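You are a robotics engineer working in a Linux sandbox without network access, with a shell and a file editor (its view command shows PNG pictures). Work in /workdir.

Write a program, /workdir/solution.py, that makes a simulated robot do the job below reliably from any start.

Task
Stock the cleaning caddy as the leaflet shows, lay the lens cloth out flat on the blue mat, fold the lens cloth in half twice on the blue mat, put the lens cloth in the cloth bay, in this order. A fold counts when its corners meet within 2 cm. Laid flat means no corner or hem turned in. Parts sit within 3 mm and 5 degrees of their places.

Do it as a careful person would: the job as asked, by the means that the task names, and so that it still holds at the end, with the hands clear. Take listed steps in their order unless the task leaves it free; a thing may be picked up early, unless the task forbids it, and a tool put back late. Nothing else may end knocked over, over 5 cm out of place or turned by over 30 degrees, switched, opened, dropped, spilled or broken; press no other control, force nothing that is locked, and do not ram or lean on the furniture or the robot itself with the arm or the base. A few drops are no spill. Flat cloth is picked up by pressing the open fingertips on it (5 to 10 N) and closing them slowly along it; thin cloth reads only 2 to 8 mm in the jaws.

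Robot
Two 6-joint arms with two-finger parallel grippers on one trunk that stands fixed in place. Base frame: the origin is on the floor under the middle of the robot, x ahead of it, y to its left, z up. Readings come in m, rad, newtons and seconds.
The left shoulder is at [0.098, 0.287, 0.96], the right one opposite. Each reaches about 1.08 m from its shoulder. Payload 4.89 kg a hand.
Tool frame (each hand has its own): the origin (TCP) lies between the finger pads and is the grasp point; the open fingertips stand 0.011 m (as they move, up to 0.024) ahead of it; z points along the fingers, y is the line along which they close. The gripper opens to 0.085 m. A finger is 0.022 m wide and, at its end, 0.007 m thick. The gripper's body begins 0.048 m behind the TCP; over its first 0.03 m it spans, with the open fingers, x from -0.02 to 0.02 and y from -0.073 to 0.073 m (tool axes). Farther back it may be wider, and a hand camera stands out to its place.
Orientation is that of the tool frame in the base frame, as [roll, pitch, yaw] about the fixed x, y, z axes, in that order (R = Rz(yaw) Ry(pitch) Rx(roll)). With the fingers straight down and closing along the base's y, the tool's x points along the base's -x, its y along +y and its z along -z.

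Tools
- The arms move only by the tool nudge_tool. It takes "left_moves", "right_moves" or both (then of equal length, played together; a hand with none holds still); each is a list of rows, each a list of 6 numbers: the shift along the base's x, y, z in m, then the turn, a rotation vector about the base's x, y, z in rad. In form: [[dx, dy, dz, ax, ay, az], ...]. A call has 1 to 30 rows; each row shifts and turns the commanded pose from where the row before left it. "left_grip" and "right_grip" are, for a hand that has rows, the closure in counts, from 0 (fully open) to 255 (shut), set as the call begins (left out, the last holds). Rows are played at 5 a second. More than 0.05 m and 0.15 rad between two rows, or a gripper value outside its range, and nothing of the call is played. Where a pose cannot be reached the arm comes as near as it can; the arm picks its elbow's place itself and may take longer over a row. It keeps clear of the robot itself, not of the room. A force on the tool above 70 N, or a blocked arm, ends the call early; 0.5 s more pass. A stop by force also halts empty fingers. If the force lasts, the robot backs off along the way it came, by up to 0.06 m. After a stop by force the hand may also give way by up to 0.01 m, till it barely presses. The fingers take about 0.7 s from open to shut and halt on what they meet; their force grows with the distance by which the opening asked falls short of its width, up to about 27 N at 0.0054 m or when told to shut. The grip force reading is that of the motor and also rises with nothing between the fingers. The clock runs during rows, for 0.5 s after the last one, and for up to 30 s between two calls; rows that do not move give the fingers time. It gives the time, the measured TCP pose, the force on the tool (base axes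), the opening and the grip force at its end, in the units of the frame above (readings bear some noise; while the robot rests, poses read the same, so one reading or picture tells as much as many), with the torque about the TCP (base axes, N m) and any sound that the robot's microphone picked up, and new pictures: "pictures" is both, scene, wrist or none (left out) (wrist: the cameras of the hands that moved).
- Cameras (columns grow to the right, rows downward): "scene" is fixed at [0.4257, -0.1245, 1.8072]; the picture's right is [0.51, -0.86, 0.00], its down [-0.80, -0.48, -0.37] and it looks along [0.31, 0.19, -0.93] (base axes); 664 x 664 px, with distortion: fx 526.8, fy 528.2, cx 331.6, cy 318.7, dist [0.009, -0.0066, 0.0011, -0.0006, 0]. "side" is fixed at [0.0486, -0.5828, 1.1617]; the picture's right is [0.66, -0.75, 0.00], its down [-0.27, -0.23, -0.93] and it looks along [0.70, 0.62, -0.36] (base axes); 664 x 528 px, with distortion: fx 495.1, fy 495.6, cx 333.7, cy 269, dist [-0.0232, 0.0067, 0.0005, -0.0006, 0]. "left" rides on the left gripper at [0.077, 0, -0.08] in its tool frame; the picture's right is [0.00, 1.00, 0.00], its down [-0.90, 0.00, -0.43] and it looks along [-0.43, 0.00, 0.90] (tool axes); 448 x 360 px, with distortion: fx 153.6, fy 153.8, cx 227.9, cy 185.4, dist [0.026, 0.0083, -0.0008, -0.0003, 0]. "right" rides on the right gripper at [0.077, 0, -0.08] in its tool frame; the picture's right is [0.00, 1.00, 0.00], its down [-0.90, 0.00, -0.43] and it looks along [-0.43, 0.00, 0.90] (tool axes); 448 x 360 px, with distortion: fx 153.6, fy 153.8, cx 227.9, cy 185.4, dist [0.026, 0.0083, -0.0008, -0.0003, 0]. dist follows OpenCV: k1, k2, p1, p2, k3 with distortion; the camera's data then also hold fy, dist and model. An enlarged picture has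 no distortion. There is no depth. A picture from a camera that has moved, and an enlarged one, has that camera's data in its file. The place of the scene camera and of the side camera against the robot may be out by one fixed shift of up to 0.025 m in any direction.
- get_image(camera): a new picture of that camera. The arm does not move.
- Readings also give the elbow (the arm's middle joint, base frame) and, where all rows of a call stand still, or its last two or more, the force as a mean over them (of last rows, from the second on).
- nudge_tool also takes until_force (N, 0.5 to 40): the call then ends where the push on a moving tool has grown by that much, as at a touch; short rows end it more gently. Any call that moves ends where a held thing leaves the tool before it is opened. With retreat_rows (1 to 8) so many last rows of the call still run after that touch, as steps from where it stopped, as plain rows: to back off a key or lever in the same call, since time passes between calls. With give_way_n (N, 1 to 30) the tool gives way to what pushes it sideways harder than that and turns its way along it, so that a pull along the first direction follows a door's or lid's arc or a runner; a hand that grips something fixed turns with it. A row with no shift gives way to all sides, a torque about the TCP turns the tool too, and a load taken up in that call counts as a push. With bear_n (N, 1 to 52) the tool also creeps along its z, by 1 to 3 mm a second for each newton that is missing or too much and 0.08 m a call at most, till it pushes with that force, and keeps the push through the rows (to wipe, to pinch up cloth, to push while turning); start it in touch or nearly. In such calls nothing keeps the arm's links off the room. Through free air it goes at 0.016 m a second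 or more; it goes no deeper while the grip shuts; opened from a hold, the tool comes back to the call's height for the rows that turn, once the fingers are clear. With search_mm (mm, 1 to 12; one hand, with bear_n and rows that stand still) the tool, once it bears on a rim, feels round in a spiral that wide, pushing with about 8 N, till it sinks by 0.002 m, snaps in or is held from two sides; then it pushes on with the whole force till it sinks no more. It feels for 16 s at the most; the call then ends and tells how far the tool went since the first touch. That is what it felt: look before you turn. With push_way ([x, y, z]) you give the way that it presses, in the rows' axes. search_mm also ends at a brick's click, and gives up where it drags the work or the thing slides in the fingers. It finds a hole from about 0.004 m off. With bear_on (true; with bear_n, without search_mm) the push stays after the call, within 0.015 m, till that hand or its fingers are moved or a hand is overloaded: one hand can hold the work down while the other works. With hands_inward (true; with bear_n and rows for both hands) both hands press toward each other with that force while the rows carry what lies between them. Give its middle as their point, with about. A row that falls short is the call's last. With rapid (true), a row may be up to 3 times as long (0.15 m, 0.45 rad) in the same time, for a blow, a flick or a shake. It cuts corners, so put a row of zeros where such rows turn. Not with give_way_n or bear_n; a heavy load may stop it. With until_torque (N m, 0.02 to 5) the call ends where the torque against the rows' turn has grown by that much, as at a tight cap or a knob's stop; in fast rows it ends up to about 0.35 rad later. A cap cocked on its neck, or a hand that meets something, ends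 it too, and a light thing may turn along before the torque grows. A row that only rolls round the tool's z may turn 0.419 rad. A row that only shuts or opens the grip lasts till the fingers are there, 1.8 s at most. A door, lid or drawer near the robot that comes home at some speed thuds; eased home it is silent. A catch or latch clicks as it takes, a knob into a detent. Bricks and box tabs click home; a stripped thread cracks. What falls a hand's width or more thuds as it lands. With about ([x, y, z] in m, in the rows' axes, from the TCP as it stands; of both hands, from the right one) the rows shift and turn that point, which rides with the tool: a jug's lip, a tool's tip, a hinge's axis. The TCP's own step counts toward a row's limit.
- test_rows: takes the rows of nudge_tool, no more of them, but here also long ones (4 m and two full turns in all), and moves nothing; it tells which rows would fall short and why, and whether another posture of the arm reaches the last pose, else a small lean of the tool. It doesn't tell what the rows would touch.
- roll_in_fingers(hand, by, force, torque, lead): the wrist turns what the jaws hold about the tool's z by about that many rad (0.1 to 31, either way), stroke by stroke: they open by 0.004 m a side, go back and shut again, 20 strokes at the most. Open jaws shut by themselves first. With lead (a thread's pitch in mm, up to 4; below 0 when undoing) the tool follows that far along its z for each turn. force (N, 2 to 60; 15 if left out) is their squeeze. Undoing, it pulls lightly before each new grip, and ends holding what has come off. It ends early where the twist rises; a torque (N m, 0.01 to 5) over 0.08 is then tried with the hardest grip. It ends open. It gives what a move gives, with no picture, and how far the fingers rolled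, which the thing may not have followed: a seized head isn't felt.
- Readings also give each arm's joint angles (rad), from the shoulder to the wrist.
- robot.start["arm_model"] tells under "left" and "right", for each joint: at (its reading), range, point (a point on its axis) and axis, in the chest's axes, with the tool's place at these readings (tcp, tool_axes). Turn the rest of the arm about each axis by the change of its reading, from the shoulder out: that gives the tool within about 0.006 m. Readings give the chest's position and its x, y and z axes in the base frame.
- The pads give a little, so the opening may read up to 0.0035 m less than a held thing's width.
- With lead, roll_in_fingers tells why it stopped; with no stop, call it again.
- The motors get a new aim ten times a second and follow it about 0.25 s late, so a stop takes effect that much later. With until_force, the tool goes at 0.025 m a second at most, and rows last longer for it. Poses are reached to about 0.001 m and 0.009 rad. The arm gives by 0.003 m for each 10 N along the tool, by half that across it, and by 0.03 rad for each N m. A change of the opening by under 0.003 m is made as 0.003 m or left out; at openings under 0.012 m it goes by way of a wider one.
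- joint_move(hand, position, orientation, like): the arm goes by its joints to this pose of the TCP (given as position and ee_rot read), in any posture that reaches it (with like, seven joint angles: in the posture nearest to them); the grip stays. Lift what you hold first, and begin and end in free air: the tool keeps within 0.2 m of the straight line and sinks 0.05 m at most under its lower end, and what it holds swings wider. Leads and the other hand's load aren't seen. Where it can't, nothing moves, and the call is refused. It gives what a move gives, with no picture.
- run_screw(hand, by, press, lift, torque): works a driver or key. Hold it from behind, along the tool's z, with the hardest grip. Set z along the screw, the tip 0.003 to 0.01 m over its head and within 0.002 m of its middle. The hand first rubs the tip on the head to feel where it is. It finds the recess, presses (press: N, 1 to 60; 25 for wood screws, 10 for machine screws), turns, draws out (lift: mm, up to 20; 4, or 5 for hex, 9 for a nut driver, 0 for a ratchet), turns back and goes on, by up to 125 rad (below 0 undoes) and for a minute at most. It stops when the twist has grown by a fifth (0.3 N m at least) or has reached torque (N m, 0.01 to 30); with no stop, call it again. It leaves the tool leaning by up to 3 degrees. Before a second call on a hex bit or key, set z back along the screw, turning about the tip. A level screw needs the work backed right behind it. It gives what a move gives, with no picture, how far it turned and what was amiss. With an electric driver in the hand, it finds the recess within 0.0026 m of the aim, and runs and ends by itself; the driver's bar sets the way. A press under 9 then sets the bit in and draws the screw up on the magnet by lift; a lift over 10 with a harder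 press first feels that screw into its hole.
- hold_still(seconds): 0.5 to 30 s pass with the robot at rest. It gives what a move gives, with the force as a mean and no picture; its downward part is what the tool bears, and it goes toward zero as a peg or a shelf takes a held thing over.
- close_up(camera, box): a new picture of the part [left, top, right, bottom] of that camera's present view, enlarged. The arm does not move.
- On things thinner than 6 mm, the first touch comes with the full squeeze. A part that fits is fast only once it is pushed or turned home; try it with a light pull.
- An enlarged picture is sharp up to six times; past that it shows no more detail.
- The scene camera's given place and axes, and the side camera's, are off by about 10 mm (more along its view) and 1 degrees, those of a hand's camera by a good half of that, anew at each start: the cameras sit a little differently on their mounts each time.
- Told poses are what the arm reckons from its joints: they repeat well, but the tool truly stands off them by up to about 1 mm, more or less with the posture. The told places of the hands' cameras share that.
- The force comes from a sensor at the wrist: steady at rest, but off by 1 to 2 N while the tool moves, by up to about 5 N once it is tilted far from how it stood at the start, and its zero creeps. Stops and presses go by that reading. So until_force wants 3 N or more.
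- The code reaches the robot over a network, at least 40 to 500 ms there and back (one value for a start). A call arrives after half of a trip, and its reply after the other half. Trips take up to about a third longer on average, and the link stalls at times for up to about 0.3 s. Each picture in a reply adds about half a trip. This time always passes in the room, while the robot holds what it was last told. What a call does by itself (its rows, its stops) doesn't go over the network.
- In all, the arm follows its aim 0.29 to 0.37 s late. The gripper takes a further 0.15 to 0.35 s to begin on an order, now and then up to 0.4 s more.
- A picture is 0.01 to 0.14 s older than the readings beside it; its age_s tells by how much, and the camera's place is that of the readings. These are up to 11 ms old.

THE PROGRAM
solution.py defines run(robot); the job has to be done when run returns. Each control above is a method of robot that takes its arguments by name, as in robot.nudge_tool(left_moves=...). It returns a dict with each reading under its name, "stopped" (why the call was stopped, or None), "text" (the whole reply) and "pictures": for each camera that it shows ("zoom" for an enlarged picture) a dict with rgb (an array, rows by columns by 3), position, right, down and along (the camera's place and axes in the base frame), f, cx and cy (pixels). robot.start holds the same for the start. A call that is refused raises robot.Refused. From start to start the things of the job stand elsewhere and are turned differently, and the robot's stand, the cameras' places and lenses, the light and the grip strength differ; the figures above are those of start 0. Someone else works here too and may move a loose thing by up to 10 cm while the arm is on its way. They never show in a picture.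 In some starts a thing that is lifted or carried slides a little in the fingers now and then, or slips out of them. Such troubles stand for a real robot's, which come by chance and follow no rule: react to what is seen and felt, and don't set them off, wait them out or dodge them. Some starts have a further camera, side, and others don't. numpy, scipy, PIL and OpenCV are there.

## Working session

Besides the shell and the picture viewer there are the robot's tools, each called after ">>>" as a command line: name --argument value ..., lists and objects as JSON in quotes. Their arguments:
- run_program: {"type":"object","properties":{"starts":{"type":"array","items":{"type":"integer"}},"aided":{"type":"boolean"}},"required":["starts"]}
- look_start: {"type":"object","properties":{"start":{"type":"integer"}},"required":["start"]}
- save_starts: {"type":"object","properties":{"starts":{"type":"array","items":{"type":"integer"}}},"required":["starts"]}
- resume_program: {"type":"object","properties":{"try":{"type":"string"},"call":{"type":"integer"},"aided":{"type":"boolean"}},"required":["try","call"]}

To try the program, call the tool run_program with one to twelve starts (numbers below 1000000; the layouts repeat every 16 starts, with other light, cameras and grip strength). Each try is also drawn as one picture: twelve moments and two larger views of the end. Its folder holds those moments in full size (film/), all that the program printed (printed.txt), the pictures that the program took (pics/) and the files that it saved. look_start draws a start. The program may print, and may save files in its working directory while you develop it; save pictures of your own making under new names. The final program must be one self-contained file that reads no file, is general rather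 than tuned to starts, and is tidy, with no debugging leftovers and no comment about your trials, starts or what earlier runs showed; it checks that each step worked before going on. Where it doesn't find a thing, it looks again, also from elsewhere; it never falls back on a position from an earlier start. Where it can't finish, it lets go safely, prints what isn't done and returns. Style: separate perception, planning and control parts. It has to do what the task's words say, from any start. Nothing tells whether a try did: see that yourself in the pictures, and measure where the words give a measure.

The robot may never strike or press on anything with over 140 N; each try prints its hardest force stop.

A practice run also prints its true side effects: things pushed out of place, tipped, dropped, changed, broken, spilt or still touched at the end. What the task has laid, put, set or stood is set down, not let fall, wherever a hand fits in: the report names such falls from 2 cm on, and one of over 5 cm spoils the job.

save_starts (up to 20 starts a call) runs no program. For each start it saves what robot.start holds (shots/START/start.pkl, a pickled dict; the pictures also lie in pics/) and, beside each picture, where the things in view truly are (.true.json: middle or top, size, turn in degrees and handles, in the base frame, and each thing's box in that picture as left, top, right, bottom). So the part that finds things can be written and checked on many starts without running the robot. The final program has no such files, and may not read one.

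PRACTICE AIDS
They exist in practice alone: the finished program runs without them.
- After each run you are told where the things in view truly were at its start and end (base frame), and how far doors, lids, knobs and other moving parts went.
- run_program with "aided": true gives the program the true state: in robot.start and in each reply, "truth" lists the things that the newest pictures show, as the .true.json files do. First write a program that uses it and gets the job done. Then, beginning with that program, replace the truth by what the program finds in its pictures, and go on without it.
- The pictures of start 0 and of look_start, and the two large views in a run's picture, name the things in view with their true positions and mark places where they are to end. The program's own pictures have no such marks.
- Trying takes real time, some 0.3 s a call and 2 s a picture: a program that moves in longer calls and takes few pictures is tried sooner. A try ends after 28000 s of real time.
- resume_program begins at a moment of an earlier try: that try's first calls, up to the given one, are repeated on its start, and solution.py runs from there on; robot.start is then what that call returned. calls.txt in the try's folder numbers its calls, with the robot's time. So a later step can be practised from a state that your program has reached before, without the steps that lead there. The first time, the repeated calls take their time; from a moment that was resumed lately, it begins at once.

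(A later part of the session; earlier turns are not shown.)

```bash
cd /workdir && wc -l src/*.py && cat dev/e37.py && cat dev/base.py
```

```text
    15 src/a_head.py
    70 src/b_things.py
    68 src/c_geom.py
   207 src/d_view.py
    69 src/e_mat.py
   249 src/f_parts.py
    68 src/g_caddy.py
   195 src/h_cloth.py
   136 src/m_arm.py
   240 src/n_stock.py
   163 src/o_cloth.py
   111 src/s_control.py
   368 src/t_stock.py
   517 src/u_cloth.py
    34 src/w_run.py
  2510 total
REL={'a':dict(h=0.02),'b':dict(h=0.035),'c':dict(h=0.05),'d':dict(h=0.035,lean=0.5),'e':dict(h=0.01,up=0.05),'f':dict(h=0.03,sweep=0.02),'g':dict(h=0.035,lean=-0.4),'h':dict(h=0.02,sweep=-0.015)}
VAR={64:dict(rel='bacef'),66:dict(rel='cbdaf'),67:dict(rel='afbcd'),68:dict(rel='dbeca'),69:dict(rel='ebfgc'),70:dict(rel='fcbha'),71:dict(rel='gbhcd'),72:dict(rel='hbcad',again=1),
     73:dict(rec=1),74:dict(rec=1,rd=0.017),75:dict(rec=1,rd=0.022,ro=0.056),76:dict(rec=1,ha=0.012)}
def trial(bench,key):
    b=bench.body; o=REL[key]; cloth=survey_cloth(bench,2)
    if not cloth.folded(2): return
    right,left=(at(e,bench.mat[3]) for e in cloth.ends(AHEAD)); ahead=Span.between(left,right).ahead
    pose=gather_corner(bench,'right',cloth,right,ahead)
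    if not pose: return
    inward=heading(pose.yaw); h=o['h']; now=b.pose('right')
    b.move({'right':[tips_at('right',pose.tip+inward*0.03+UP*0.07,pose.yaw),tips_at('right',pose.tip+inward*0.25*h+UP*h,pose.yaw,leaning(-inward,o.get('lean',0)))]},step=0.015,rest=2)
    plog(b,['right']); gaps('held')
    b.shift({'right':UP*o.get('up',0)-inward*o.get('sweep',0)},2,{'right':STROKE}); b.stay(['right'],2); b.shift({'right':UP*0.04},2)
    wpic(b,'right','rel'+key,0.09); gaps('rel '+key); log('   B moved',np.round((own()[1]-right)*1000))
def run(robot):
    b,bench,n=setup(robot); PAR.update(BASE); PAR.update(VAR[n]); log('VARIANT',VAR[n])
    try:
        bench.measure()
        def limit(v):
            if CLOCK[0]>430: Spy.limit=staticmethod(lambda v:0); raise Trouble('time')
        Spy.limit=staticmethod(limit)
        bench.look_for_caddy(); cad(bench,'first')
        if abs(wrap(bench.caddy.pose[2]+np.pi/2))>0.6 or local(at(bench.caddy.pose,0),bench.mat)[1]>-0.33: clear_mat(b,bench)
        ok=fold_twice(bench,not PAR.get('rec')); log('RESULT',ok)
        for key in PAR.get('rel','bca')*ok: trial(bench,key)
    except Trouble as e: log('TROUBLE',e)
    finally: dump(bench)
DRAG=((-0.08,0.296),(-0.07,0.266),(-0.06,0.236),(0.06,0.175),(0.18,0.15),(0.19,0.08),(0.15,0.1))
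BASE=dict(corner={'left':(0.019,0.003,0.0016),'right':(0.012,0.006,0.0012)},x1=0.1325,reach1=(0.008,0.02),way1=DRAG,h1=0.01,rel1=0.05,sweep1=0.02,ha=0.007,sweepa=0.025,tol=0.04,
  aside2=(0.015,0.015),z2=0.0,dx2=-0.002,th2=1.0,reach2=0.008,t2=0.5,top2=0.112,h2=0.006,rel2=0.05,pull2=0.558,sweep2=0.0,apex=0.036,
  kd={'left':0.026,'right':0.028},kspl=0.35,kt=0.3,end3=0.06,h3=0.007,rel3=0.038,unpinch=0,pat=0)
BASE.update(reach1=(0.012,0.028),reach2=0.015,sweep2=0.02,ina=0.012,ha=0.004,apex=(0.05,0.05),kd={'left':0.032,'right':0.032},km=0.006,kstage=(),kspl=(0.2,0.2),end3=0.055,t3=0.1)
BASE.update(rd=0.019,ro=0.05,kstage=(0.055,0.03),corner={'left':(0.019,0.003,0.0016),'right':(0.016,0.006,0.0012)})
```

```bash
cd /workdir && cat src/u_cloth.py
```

```text
# ---------------------------------------------------------------- the job: handling the cloth

def look_at_cloth(bench, layers=1):
    """The cloth as the scene camera shows it; if it does not, as a hand's camera does."""
    body, z = bench.body, bench.mat[3] + layers * CLOTH_THICKNESS
    for _ in range(2):
        rough = find_cloth(body.view("scene"), z)
        cloth = rough and find_cloth(body.view("scene", rough.middle, 0.27), z)
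        if cloth:
            return cloth
    for hand in HANDS:
        cloth = None if holds(body, hand) else find_cloth(bench.look_down(hand, bench.point(-0.1, 0.3 * SIDE[hand])), z)
        if cloth and bench.on_bench(cloth.middle):
            return cloth
    raise Trouble("the lens cloth was not found")


def survey_cloth(bench, layers=1):
    bench.body.park()
    cloth = look_at_cloth(bench, layers); shot(bench,cloth)
    return cloth


def sight_corners(bench, hand, point, radius):
    """The cloth's corners round a point, from two looks of a hand's camera."""
    body, views = bench.body, []
    point, height = at(point, bench.height + 0.01), 0.13 + 0.9 * radius
    for side in (1, -1):
        aside = side * SIDE[hand] * 0.25 * height * heading(arm_bearing(hand, point) + np.pi / 2)
        body.move({hand: [lookout(hand, point - aside, height)]}, {hand: 0.04}, rest=1)
        views.append(body.view(hand, point, radius))
    corners=find_corners(views, point[2]); cors(corners,views); return corners


def holds(body, hand):
    return 0.0007 < body.opening(hand) < 0.015


def both_hold(body):
    return all(holds(body, hand) for hand in HANDS)


def come_over(body, poses, opening, height=0.025):
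    """Bring the open hands to a height over their poses; gives the reason if they did not get there."""
    if any(stretch(hand, pose) > 0.98 or norm(pose.lean) > 1.15 for hand, pose in poses.items()):
        return "out of reach"
    return (body.travel({hand: tips_at(hand, pose.tip + UP * 0.09, pose.yaw, pose.lean) for hand, pose in poses.items()},
                        dict.fromkeys(poses, opening))
            or body.move({hand: [pose.raised(height)] for hand, pose in poses.items()}, rest=1))


def pinch(body, poses, opening, force=7, stages=()):
    """Press the open fingertips on the cloth and close them along it."""
    body.move({hand: [pose.raised(0.004 - tip_setback(opening))] for hand, pose in poses.items()},
              dict.fromkeys(poses, opening), step=0.02, until_force=10)
    body.stay(poses, 5, bear_n=force, push_way=DOWN)
    if opening>0.08: log('   corner tipz %.1f'%((body.tip(*poses)[2]-0.742)*1000))
    for stage in stages:
        body.stay(poses, 2, dict.fromkeys(poses, stage), bear_n=force, push_way=DOWN)
        body.stay(poses, 2, bear_n=force, push_way=DOWN)
    body.stay(poses, 2, dict.fromkeys(poses, 0.0), bear_n=force, push_way=DOWN)
    return lift_pinch(body, poses)


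def lift_pinch(body, hands):
    """Raise the shut hands a little; unless each has cloth, they let go again."""
    body.shift(dict.fromkeys(hands, UP * 0.02), 2)
    plog(body,hands)
    if all(body.opening(hand) > 0.0012 for hand in hands):
        return True
    let_go(body, hands)
    return False


def pinch_both(body, cloth, poses, opening):
    """Pinch the cloth with both hands, if it still lies where it was seen."""
    return (workable(poses) and not come_over(body, poses, opening) and cloth.unmoved(body.view("left"), poses["left"].tip)
            and pinch(body, poses, opening))


def pinch_tip(bench, hand, corner, depth, opening, winding=0.0):
    """Pinch a tip of the cloth with the jaws across it, that far inside it."""
    poses = {hand: corner_grip(hand, replace(corner, point=at(corner.point, bench.floor(corner.point) + CLOTH_THICKNESS)), depth, winding)}
    return not come_over(bench.body, poses, opening, 0.035) and pinch(bench.body, poses, opening, 9)


def take_corner(bench, hand, corner, deeper=0.0):
    """Close the jaws across a corner, a little lower and deeper each time, so that they catch the top layer alone."""
    body, winding = bench.body, corner_turn(hand, corner)
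    depth, first, least = PAR['corner'][hand]
    pose = corner_grip(hand, corner, depth + deeper, winding)
    if come_over(body, {hand: pose}, 0.04):
        return False
    room = 2 * pose.tip[2] - on_fingertips(pose).tip[2] - bench.floor(corner.point)
    for drop in np.arange(first, min(first + 0.008, room), 0.0012):
        body.move({hand: [pose.shifted(heading(corner.inward) * 1.2 * (drop - first) - UP * drop)]}, {hand: 0.04}, step=0.015, rest=1)
        body.jaws({hand: 0.02})
        body.jaws({hand: 0.0})
        log('   squeeze',hand,'%.4f'%drop,body.tip(hand),body.opening(hand))
        if body.opening(hand) > least:
            return lift_pinch(body, [hand])
        body.jaws({hand: 0.04})
    body.move({hand: [pose.raised(0.01)]}, {hand: 0.03})
    return pinch(body, {hand: corner_grip(hand, corner, 0.024, winding).raised(CLOTH_THICKNESS - room)}, 0.03)


def span_now(body):
    span = Span.between(*map(body.tip, HANDS))
    return replace(span, twists=np.array([body.pose(hand).yaw - span.angle for hand in HANDS]))


def follow(body, stops, step=0.03):
    """Take the cloth through some spans; tells whether both hands still have it."""
    poses = [span.poses() for span in spans_along(stops, step)]
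    stopped = body.move({hand: [both[hand] for both in poses] for hand in HANDS}, step=1.2 * step)
    if stopped: log('follow',stopped[:60])
    return not stopped and both_hold(body)


def draw_taut(body, span, most):
    """Part the hands till the cloth pulls at them; gives the span a little short of that."""
    count = int(min(30, (most - span.width) / 0.003))
    if count > 0:
        body.shift({hand: span.outward(hand) * 0.0015 * count for hand in HANDS}, count, until_force=4)
    log('taut %.3f'%span_now(body).width,[body.opening(h) for h in HANDS]); cl('hang')
    return replace(span, width=span_now(body).width - 0.005)


def hang(body, span, middle, angle):
    """Lift the pinched cloth till it hangs free and bring it over a place; gives the span there, or None."""
    now = span_now(body)
    span = replace(span, middle=now.middle, angle=now.angle, width=now.width + 0.003)
    lifted = replace(span, tilt=0.0).at_height(middle[2])
    top = replace(lifted, middle=middle, angle=angle)
    if not follow(body, [span, lifted, top]):
        return None
    body.stay(HANDS, 3)
    return top


def lower(body, span, height):
    """Bring the fingertips to a height over the span."""
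    body.move({hand: [on_fingertips(pose).raised(height)] for hand, pose in span.poses().items()}, step=0.01, rest=1)


def lay_down(body, top, end, direction, length, height, drag=0.0):
    """From where the cloth hangs, draw it over the mat to the span's end place."""
    way = [replace(end.shifted(shift), tilt=share * end.tilt) for shift, share in trail(direction, length, height, drag)]
    if not both_hold(body) or not follow(body, [top, *way[:-1]]):
        return False
    lower(body, end, height)
    return True


def drop_hem(body, opening, sweep=np.zeros(3)):
    """Open both hands, moving on by `sweep` so that the inner fingers do not push the hem back, and rise straight."""
    body.shift(dict.fromkeys(HANDS, sweep), 3, dict.fromkeys(HANDS, opening))
    body.shift(dict.fromkeys(HANDS, UP * 0.04), 3)


def let_go(body, hands, away=np.zeros(3), opening=0.035):
    body.stay(hands, 2, dict.fromkeys(hands, opening))
    poses = {hand: body.pose(hand) for hand in hands}
    body.move({hand: [pose.shifted(away * 0.015 - pose.axes[:, 2] * 0.03), tips_at(hand, pose.tip + UP * 0.09, pose.yaw, pose.lean)]
               for hand, pose in poses.items()}, step=0.025)


def trail_out(bench, hand, turning=0.0):
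    """Let the cloth hang from one hand, turn it about so far and draw it out over the mat to the left, still holding it."""
    body, end = bench.body, bench.point(-0.07, 0.25 + 0.05 * SIDE[hand])
    body.park([other for other in HANDS if other != hand])
    now = body.pose(hand)
    yaw = np.copysign(np.pi / 2, np.sin(now.yaw + turning))
    room = min(1.0, (caddy_gap(bench.caddy.pose, end[None]) - 0.14) / 0.43)
    way = [tips_at(hand, end + shift * [1, room, 1], yaw, leaning(SIDE[hand] * LEFT, 0.8 * share)) for shift, share in trail(LEFT, 0.41, 0.02)]
    body.move({hand: [tips_at(hand, at(now.tip, way[0].tip[2]), now.yaw), way[0]]}, step=0.035, rest=4)
    body.move({hand: way[1:]}, step=0.03)


def put_cloth_down(bench):
    """Lay whatever still hangs from the hands on the mat, and let go."""
    body = bench.body
    if both_hold(body):
        span = span_now(body)
        low = replace(span, middle=bench.point(-0.05, 0.1, 0.025), angle=np.pi / 2)
        follow(body, [span, span.shifted(UP * 0.05), replace(low, middle=at(low.middle, span.middle[2] + 0.05)), low])
    held = [hand for hand in HANDS if holds(body, hand)]
    if len(held) == 1:
        trail_out(bench, *held)
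    if held:
        let_go(body, held)


# ---------------------------------------------------------------- the job: laying the cloth flat

def take_first_corner(bench, point, radius, rank):
    """The left hand takes the corner round a point that ranks highest; gives it, or None."""
    rough = max(sight_corners(bench, "left", point, radius), key=rank, default=None)
    close = rough and [corner for corner in sight_corners(bench, "left", rough.point, 0.05) if norm(corner.point - rough.point) < 0.015]
    if not close:
        return None
    corner = replace(rough, point=at(close[0].point, (close[0].point[2] + rough.point[2]) / 2), inward=close[0].inward)
    return corner if take_corner(bench, "left", corner) else None


def turn_back(body, corner):
    """Draw the flap that the left hand holds back over its fold, which bares the next corner."""
    now = body.pose("left")
    start, way = at(now.tip, corner.point[2]), corner.unfolded
    body.move({"left": [tips_at("left", start + way * share + UP * height, now.yaw, leaning(way, lean))
                        for share, height, lean in ((0.4, 0.06, 0.35), (0.8, 0.04, 0.7), (1.15, 0.012, 0.9))]}, step=0.02)


def take_next_corner(bench, cloth, deeper):
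    """The right hand takes the corner that the flap in the left hand has bared; gives it, or None."""
    held = bench.body.tip("left")

    def best(corners):
        corners = [corner for corner in corners if abs(norm(corner.point - held) - 0.22) < 0.035 and corner.notch >= 0.45]
        return max(corners, key=lambda corner: min(corner.notch, 1) - corner.angle - 10 * abs(norm(corner.point - held) - 0.22), default=None)

    cors([cloth.corner(index) for index in cloth.tips],None)
    rough = best(map(cloth.corner, cloth.tips))
    corner = rough and (best(sight_corners(bench, "right", rough.point, 0.07)) or best(sight_corners(bench, "right", rough.point, 0.1)))
    return corner if corner and take_corner(bench, "right", corner, deeper) else None


def lay_by_corners(bench, turns, way=1):
    """Lift the cloth by the two corners in the hands, turning each so far, and draw it out over the mat: ahead (1) or back (-1)."""
    body, span = bench.body, span_now(bench.body)
    yaws = np.array([body.pose(hand).yaw for hand in HANDS]) + turns
    top = Span(bench.point(-0.03 - 0.09 * way, 0, CLOTH + 0.033), np.pi / 2, min(span.width + 0.03, 0.25), yaws - np.pi / 2)
    if follow(body, [span, replace(span.shifted(UP * 0.08), width=min(span.width, top.width)), top]):
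        top = draw_taut(body, top, 0.292)
        end = replace(top, middle=bench.point(0.144 * way - 0.016, 0, CLOTH_THICKNESS))
        if lay_down(body, top, end, way * AHEAD, 0.29, PAR['ha']):
            let_go(body, HANDS, way * AHEAD)


def open_by_flap(bench, cloth):
    """Open a heap that has a corner turned over on its top: by that corner and the one that it hides."""
    body = bench.body
    first = take_first_corner(bench, cloth.middle, 0.19, lambda corner: min(corner.notch, 1) + 50 * corner.point[2])
    if first and first.turned and norm(first.unfolded) < 0.2:
        turn_back(body, first)
        for deeper in (0.0, 0.005):
            second = holds(body, "left") and take_next_corner(bench, look_at_cloth(bench), deeper)
            if second and both_hold(body):
                return lay_by_corners(bench, [corner_turn("left", first), corner_turn("right", second)])
            body.park(["right"])


def take_diagonal(bench, cloth):
    """Take two opposite corners of any heap. What hangs lowest from a hand is a corner; from a corner, the opposite one."""
    body = bench.body
    tip = cloth.far_tip(bench.point(0.25, -0.35))
    for least in (0.36, 0.36, 0.355, 0.3):
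        if not pinch_tip(bench, "left", tip, 0.028, 0.045):
            return False
        trail_out(bench, "left", -np.pi / 2 - tip.inward)
        cloth = look_at_cloth(bench); shot(bench,cloth)
        tip = cloth.far_tip(body.tip("left"))
        log('tail',tip.point,norm(tip.point - body.tip("left")))
        if not holds(body, "left"):
            return False
        if norm(tip.point - body.tip("left")) > least:
            return pinch_tip(bench, "right", tip, 0.034, 0.05)
        let_go(body, ["left"], LEFT)
    return False


def open_by_diagonal(bench, cloth):
    """Open any heap: lay it as a triangle, keep one end of the long side and take the upper layer's tip."""
    body = bench.body
    if not take_diagonal(bench, cloth):
        return
    span = span_now(body)
    end = replace(span, middle=bench.point(-0.16, 0.03, CLOTH_THICKNESS), angle=np.pi / 2, width=min(span.width + 0.01, 0.37))
    top = end.shifted(UP * 0.25 + AHEAD * 0.21)
    if not follow(body, [span, span.shifted(UP * 0.1), top]) or not lay_down(body, top, end, -AHEAD, 0.2, 0.008):
        return
    let_go(body, ["right"], -LEFT)
    for deeper in (0.0, 0.015, 0.03):
        body.park(["right"])
        cloth = look_at_cloth(bench, 2); shot(bench,cloth)
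        apex = replace(cloth.far_tip(end.middle - AHEAD), inward=np.pi)
        winding = corner_turn("right", apex)
        if holds(body, "left") and pinch_tip(bench, "right", apex, PAR['apex'][0] + deeper, PAR['apex'][1], winding):
            return lay_by_corners(bench, [-np.pi / 4, winding])


def lay_again(bench, cloth, last_way):
    """Lay a cloth anew that lies nearly flat; gives the way that the hands went."""
    plan = plan_relay(cloth, last_way)
    if pinch_both(bench.body, cloth, plan.poses, PAR['ro']):
        lay_by_corners(bench, plan.turns, plan.way)
    return plan.way


def on_mat(bench, cloth):
    return abs(local(cloth.outline, bench.mat)[:, :2]).max() < MAT / 2 + 0.002


def lay_flat(bench, fresh):
    """Lay the cloth flat on the mat; `fresh` if it has not been handled yet."""
    way = 1
    for _ in range(12):
        cloth = survey_cloth(bench)
        if cloth.flat and on_mat(bench, cloth) and not PAR.pop('again',0):
            return cloth
        if cloth.spread > 0.65:
            way = lay_again(bench, cloth, way)
        else:
            way = 1
            (open_by_flap if fresh else open_by_diagonal)(bench, cloth)
        fresh = False
        put_cloth_down(bench)
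    raise Trouble("the lens cloth does not lie flat")


# ---------------------------------------------------------------- the job: folding the cloth and putting it away

def sight_hem(bench, guess):
    """The ends of the hem that trails behind the hands, each from its hand's camera, as a span; `guess` is one."""
    ends = []
    for hand in HANDS:
        cloth = find_cloth(bench.body.view(hand, guess.tip(hand), 0.09), guess.middle[2])
        end = cloth and cloth.corner_near(guess.tip(hand), -guess.ahead, guess.outward(hand))
        ends.append(end if cloth and norm(end - guess.tip(hand)) < 0.06 else guess.tip(hand))
        T=own(); j=norm(T-ends[-1]).argmin(); log('   seen',hand,'ABCD'[j],'landed',np.round((T[j]-guess.tip(hand))*1000),'err',np.round((ends[-1]-T[j])*1000))
    return Span.between(*ends)


def lay_lower_half(bench, top, start):
    """Draw the hanging cloth's lower half out from a place; gives the hands' span and the hem that trails, or None."""
    way = [replace(top, middle=start + top.ahead * ahead + UP * up) for ahead, up in PAR['way1']]
    if not follow(bench.body, [span_now(bench.body), *way], 0.025):
        return None
    bench.body.stay(HANDS, 1)
    return way[-1], sight_hem(bench, replace(top, middle=start - top.ahead * 0.022 - UP * CLOTH_THICKNESS, width=top.width + 0.024))


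def fold_once(bench, cloth):
    """Hang the cloth by its near hem, lay its lower half on the mat and bring the hem back over it.

    That way the pinched hem is not turned over. The strip ends with its crease to the left and its near end a
    little over the bench's edge. The weave makes the cloth trail to one side, and the corner on the other side
    of the pinched hem stand out farther.
    """
    body, span = bench.body, Span.between(*cloth.ends(-AHEAD)).inset(0.012, 0.0115)
    place = bench.point(bench.edge + PAR['x1'], np.clip(-bench.mat[1], -0.1, 0.1) - 0.055, 2 * CLOTH_THICKNESS)
    start = place + AHEAD * 0.0065
    poses = {hand: on_fingertips(pose) for hand, pose in span.poses(level=True).items()}
    top = pinch_both(body, cloth, poses, 0.045) and hang(body, span, start - LEFT * 0.08 + UP * 0.296, np.pi + bench.mat[2])
    for _ in range(3):
        laid = top and lay_lower_half(bench, top, start)
        if not laid:
            return
        span, hem = laid
        drift, miss = (hem.middle - start) @ AHEAD, (hem.middle - place) @ AHEAD
        log('   seen drift %.4f miss %.4f'%(drift,miss))
        if abs(miss) < 0.0055:
            break
        start = start - AHEAD * miss
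    end = hem.inset(0.012, PAR['reach1'][::1 if drift < 0 else -1]).at_height(start[2])
    end = replace(end, twists=top.twists, width=top.width + np.clip(end.width - top.width, -0.005, 0.004))
    if follow(body, [span, *arch(span, end, ((0.4, 0.085), (0.86, 0.02+PAR['h1'])))], 0.025):
        lower(body, end, PAR['h1'])
        drop_hem(body, PAR['rel1'], -end.ahead * PAR['sweep1'])


def take_overhang(bench, cloth, span):
    """Take both layers by their faces where they stand over the bench's edge, with a finger from below."""
    body, opening = bench.body, 0.04
    finger = opening / 2 * (span.ahead * np.cos(span.tilt) - UP * np.sin(span.tilt))
    level = span.shifted(finger + span.ahead * PAR['dx2'])
    under = level.shifted(-UP * 0.018)
    before = under.shifted(-span.ahead * 0.045).poses()
    if come_over(body, before, opening, 0.04) or not cloth.unmoved(body.view("left"), span.tip("left") + span.ahead * 0.07):
        return None
    if body.move({hand: [before[hand], under.poses()[hand], level.poses()[hand]] for hand in HANDS}, step=0.015, rest=1):
        return None
    log('   under',[body.force(h) for h in HANDS]); wpic(body,'right','f2o')
    body.jaws(dict.fromkeys(HANDS, opening / 2))
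    body.jaws(dict.fromkeys(HANDS, 0.0))
    return level.shifted(UP * 0.02) if lift_pinch(body, HANDS) else None


def overhangs(bench, cloth):
    return bench.edge - local(cloth.ends(-AHEAD), bench.mat)[:, 0]


def fold_again(bench, cloth):
    """Take the strip's near end, draw the strip to where its far end is in easy reach, and lay the near end over on it."""
    body, overhang, aside = bench.body, overhangs(bench, cloth), np.array(PAR['aside2'])
    log('   overhang',overhang)
    ends = [bench.point(bench.edge, y, PAR['z2']) for y in local(cloth.ends(-AHEAD), bench.mat)[:, 1]]
    span = take_overhang(bench, cloth, replace(Span.between(*ends).inset(aside, 0.0), tilt=-PAR['th2']))
    drawn = span and span.shifted(-AHEAD * np.clip(span.middle[0] - PAR['pull2'], 0.03, 0.09))
    if not span or not follow(body, [span, drawn], 0.015):
        return
    body.stay(HANDS, 1)
    far = look_at_cloth(bench, 2).ends(AHEAD)[::-1]
    T=own(); o=np.argsort(T[:,0]); log('   overhang far err',np.round((far[1]-T[o[2:]])*1000).tolist(),far[0]-far[1]); gaps('pull')
    end = Span.between(*far).at_height(bench.mat[3] + 4 * CLOTH_THICKNESS).inset(aside, -overhang - PAR['reach2'])
    width = span.width + np.clip(end.width - span.width, -0.004, 0.003)
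    end = replace(end.shifted(end.outward("right") * (end.width - width) / 2), width=width, tilt=PAR['t2'])
    top=PAR['top2']
    if follow(body, [drawn, *arch(drawn, end, ((0.12, 0.06), (0.3, 0.85*top), (0.5, top), (0.7, 0.85*top), (0.93, 0.02+PAR['h2'])))], 0.025):
        lower(body, end, PAR['h2']); plog(body,HANDS)
        drop_hem(body, PAR['rel2'], end.ahead * PAR['sweep2'])


def fold_twice(bench, fresh):
    """Lay the cloth flat and fold it; tells whether that worked. A fold that did not get going is tried again."""
    cloth = lay_flat(bench, fresh)
    for _ in range(5):
        if cloth.flat:
            fold_once(bench, cloth)
        elif cloth.folded(1) and overhangs(bench, cloth).min() > 0.003:
            fold_again(bench, cloth)
        else:
            break
        put_cloth_down(bench)
        cloth = survey_cloth(bench, 2)
    return cloth.folded(2) and on_mat(bench, cloth)


def gather_corner(bench, hand, cloth, guess, ahead):
    """Sweep all layers of a far corner of the folded cloth together between the wide open jaws; gives the grip, or None."""
    body, inward = bench.body, -unit(ahead + SIDE[hand] * np.cross(UP, ahead))
    if come_over(body, {hand: sweep_grip(hand, cloth, guess, inward)}, STROKE, 0.05):
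        return None
    cloth = find_cloth(body.view(hand, guess + inward * 0.02, 0.09), guess[2] + 2 * CLOTH_THICKNESS)
    corner = cloth and at(cloth.corner_near(guess, ahead, SIDE[hand] * np.cross(UP, ahead)), guess[2])
    if not cloth or norm(corner - guess) > 0.045:
        return None
    pose = sweep_grip(hand, cloth, corner, inward)
    log('   corner',hand,np.round((corner-guess)*1000),*(np.round((own()-pose.tip)*1000).astype(int) if hand=='right' else []))
    body.move({hand: [pose.raised(0.04)]})
    return pose if pinch(body, {hand: pose}, STROKE, 10, PAR['kstage']) else None


def take_loose_corners(bench, cloth, guess, ahead):
    """The right hand takes all four corners of the folded cloth; if it sees one left lying, it takes them anew."""
    body = bench.body
    for last in (False, False, True):
        pose = gather_corner(bench, "right", cloth, guess, ahead)
        if not pose:
            return False
        inward = heading(pose.yaw)
        body.move({"right": [pose.shifted(inward * 0.03 + UP * 0.035)]}, step=0.015, rest=2)
        place = np.vstack([circle(*pose.tip[:2], radius, pose.tip[2] + 0.001, 12) for radius in (0.003, 0.007, 0.011)])
        v=body.view("right", pose.tip, 0.05); NS[0]+=1; save('w%dk1'%NS[0],v)
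        log('   corner left behind %.2f'%cloth_share(v,place),*np.round((own()-body.tip('right'))*1000).astype(int))
        if cloth_share(v, place) < 0.12 or last:
            body.move({"right": [tips_at("right", pose.tip + inward * 0.005 + UP * 0.015, pose.yaw, leaning(-LEFT, 0.45))]}, step=0.015)
            return holds(body, "right")
        body.move({"right": [pose.raised(0.004)]}, step=0.015, rest=1)
        let_go(body, ["right"], opening=0.05)


def lift_folded(bench, cloth):
    """Take the folded cloth by its far corners, the loose ones first, and lift it till it hangs; gives the span, or None."""
    body = bench.body
    right, left = (at(end, bench.mat[3]) for end in cloth.ends(AHEAD))
    ahead = Span.between(left, right).ahead
    if not take_loose_corners(bench, cloth, right, ahead):
        return None
    if not any(gather_corner(bench, "left", cloth, left, ahead) for _ in range(2)) or not both_hold(body):
        let_go(body, HANDS)
        return None
    span = replace(span_now(body), splay=np.array([0.0, 0.45]))
    top = replace(span, middle=at(span.middle - ahead * 0.11, bench.mat[3] + 0.2), tilt=-PAR['kt'], splay=np.array(PAR['kspl']))
    if not follow(body, [span, span.toward(top, 0.3), top], 0.025):
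        return None
    plog(body,HANDS); gaps('hang'); log('   centre',np.array(TRUTH['lens cloth']['centre'])-top.middle,'width',top.width)
    return top


def lay_in_bay(bench, top):
    """Lower the hanging cloth's crease into the bay at its end wall and lay the cloth toward the wells."""
    body, caddy = bench.body, bench.caddy
    end = replace(top, middle=caddy.point(0, BAY_MIDDLE + PAR['end3'], CADDY_HEIGHT - BAY_FLOOR - CLOTH_THICKNESS),
                  angle=wrap(caddy.pose[2] + np.pi), tilt=-PAR['t3'])
    way = [replace(end.shifted(UP * up - end.ahead * back), tilt=end.tilt + share * (top.tilt - end.tilt))
           for back, up, share in ((0.11, 0.2, 1), (0.11, 0.15, 1), (0.13, 0.125, 1), (0.105, 0.095, 0.9), (0.035, 0.035, 0.3), (0.003, 0.015, 0))]
    if follow(body, [top, *way], 0.025):
        lower(body, end, PAR['h3']); plog(body,HANDS)
        log('   bay',[body.force(h) for h in HANDS],np.array(TRUTH['lens cloth']['centre'])-end.middle)
        drop_hem(body, PAR['rel3'])


def in_bay(caddy, cloth):
    beyond = abs(local(cloth.outline, caddy.pose)[:, :2] - [0, BAY_MIDDLE]) - np.array(BAY) / 2
    log('beyond',beyond.max(0))
    return beyond.max() < 0.008


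def put_away(bench):
    """Draw the caddy beside the folded cloth, where both hands reach its bay, and lay the cloth in; tells whether it is in."""
    body = bench.body
    for _ in range(4):
        cloth = survey_cloth(bench, 2)
        bench.look_for_caddy()
        if not cloth.folded(2) or in_bay(bench.caddy, cloth):
            return in_bay(bench.caddy, cloth)
        goal = beside_cloth(bench.mat, cloth)
        if not bench.caddy_at(goal, 0.018):
            move_caddy(body, bench, goal, 0.018)
            cloth = survey_cloth(bench, 2)
        top = lift_folded(bench, cloth)
        if top:
            lay_in_bay(bench, top)
        put_cloth_down(bench)
    return in_bay(bench.caddy, survey_cloth(bench, 2))
```

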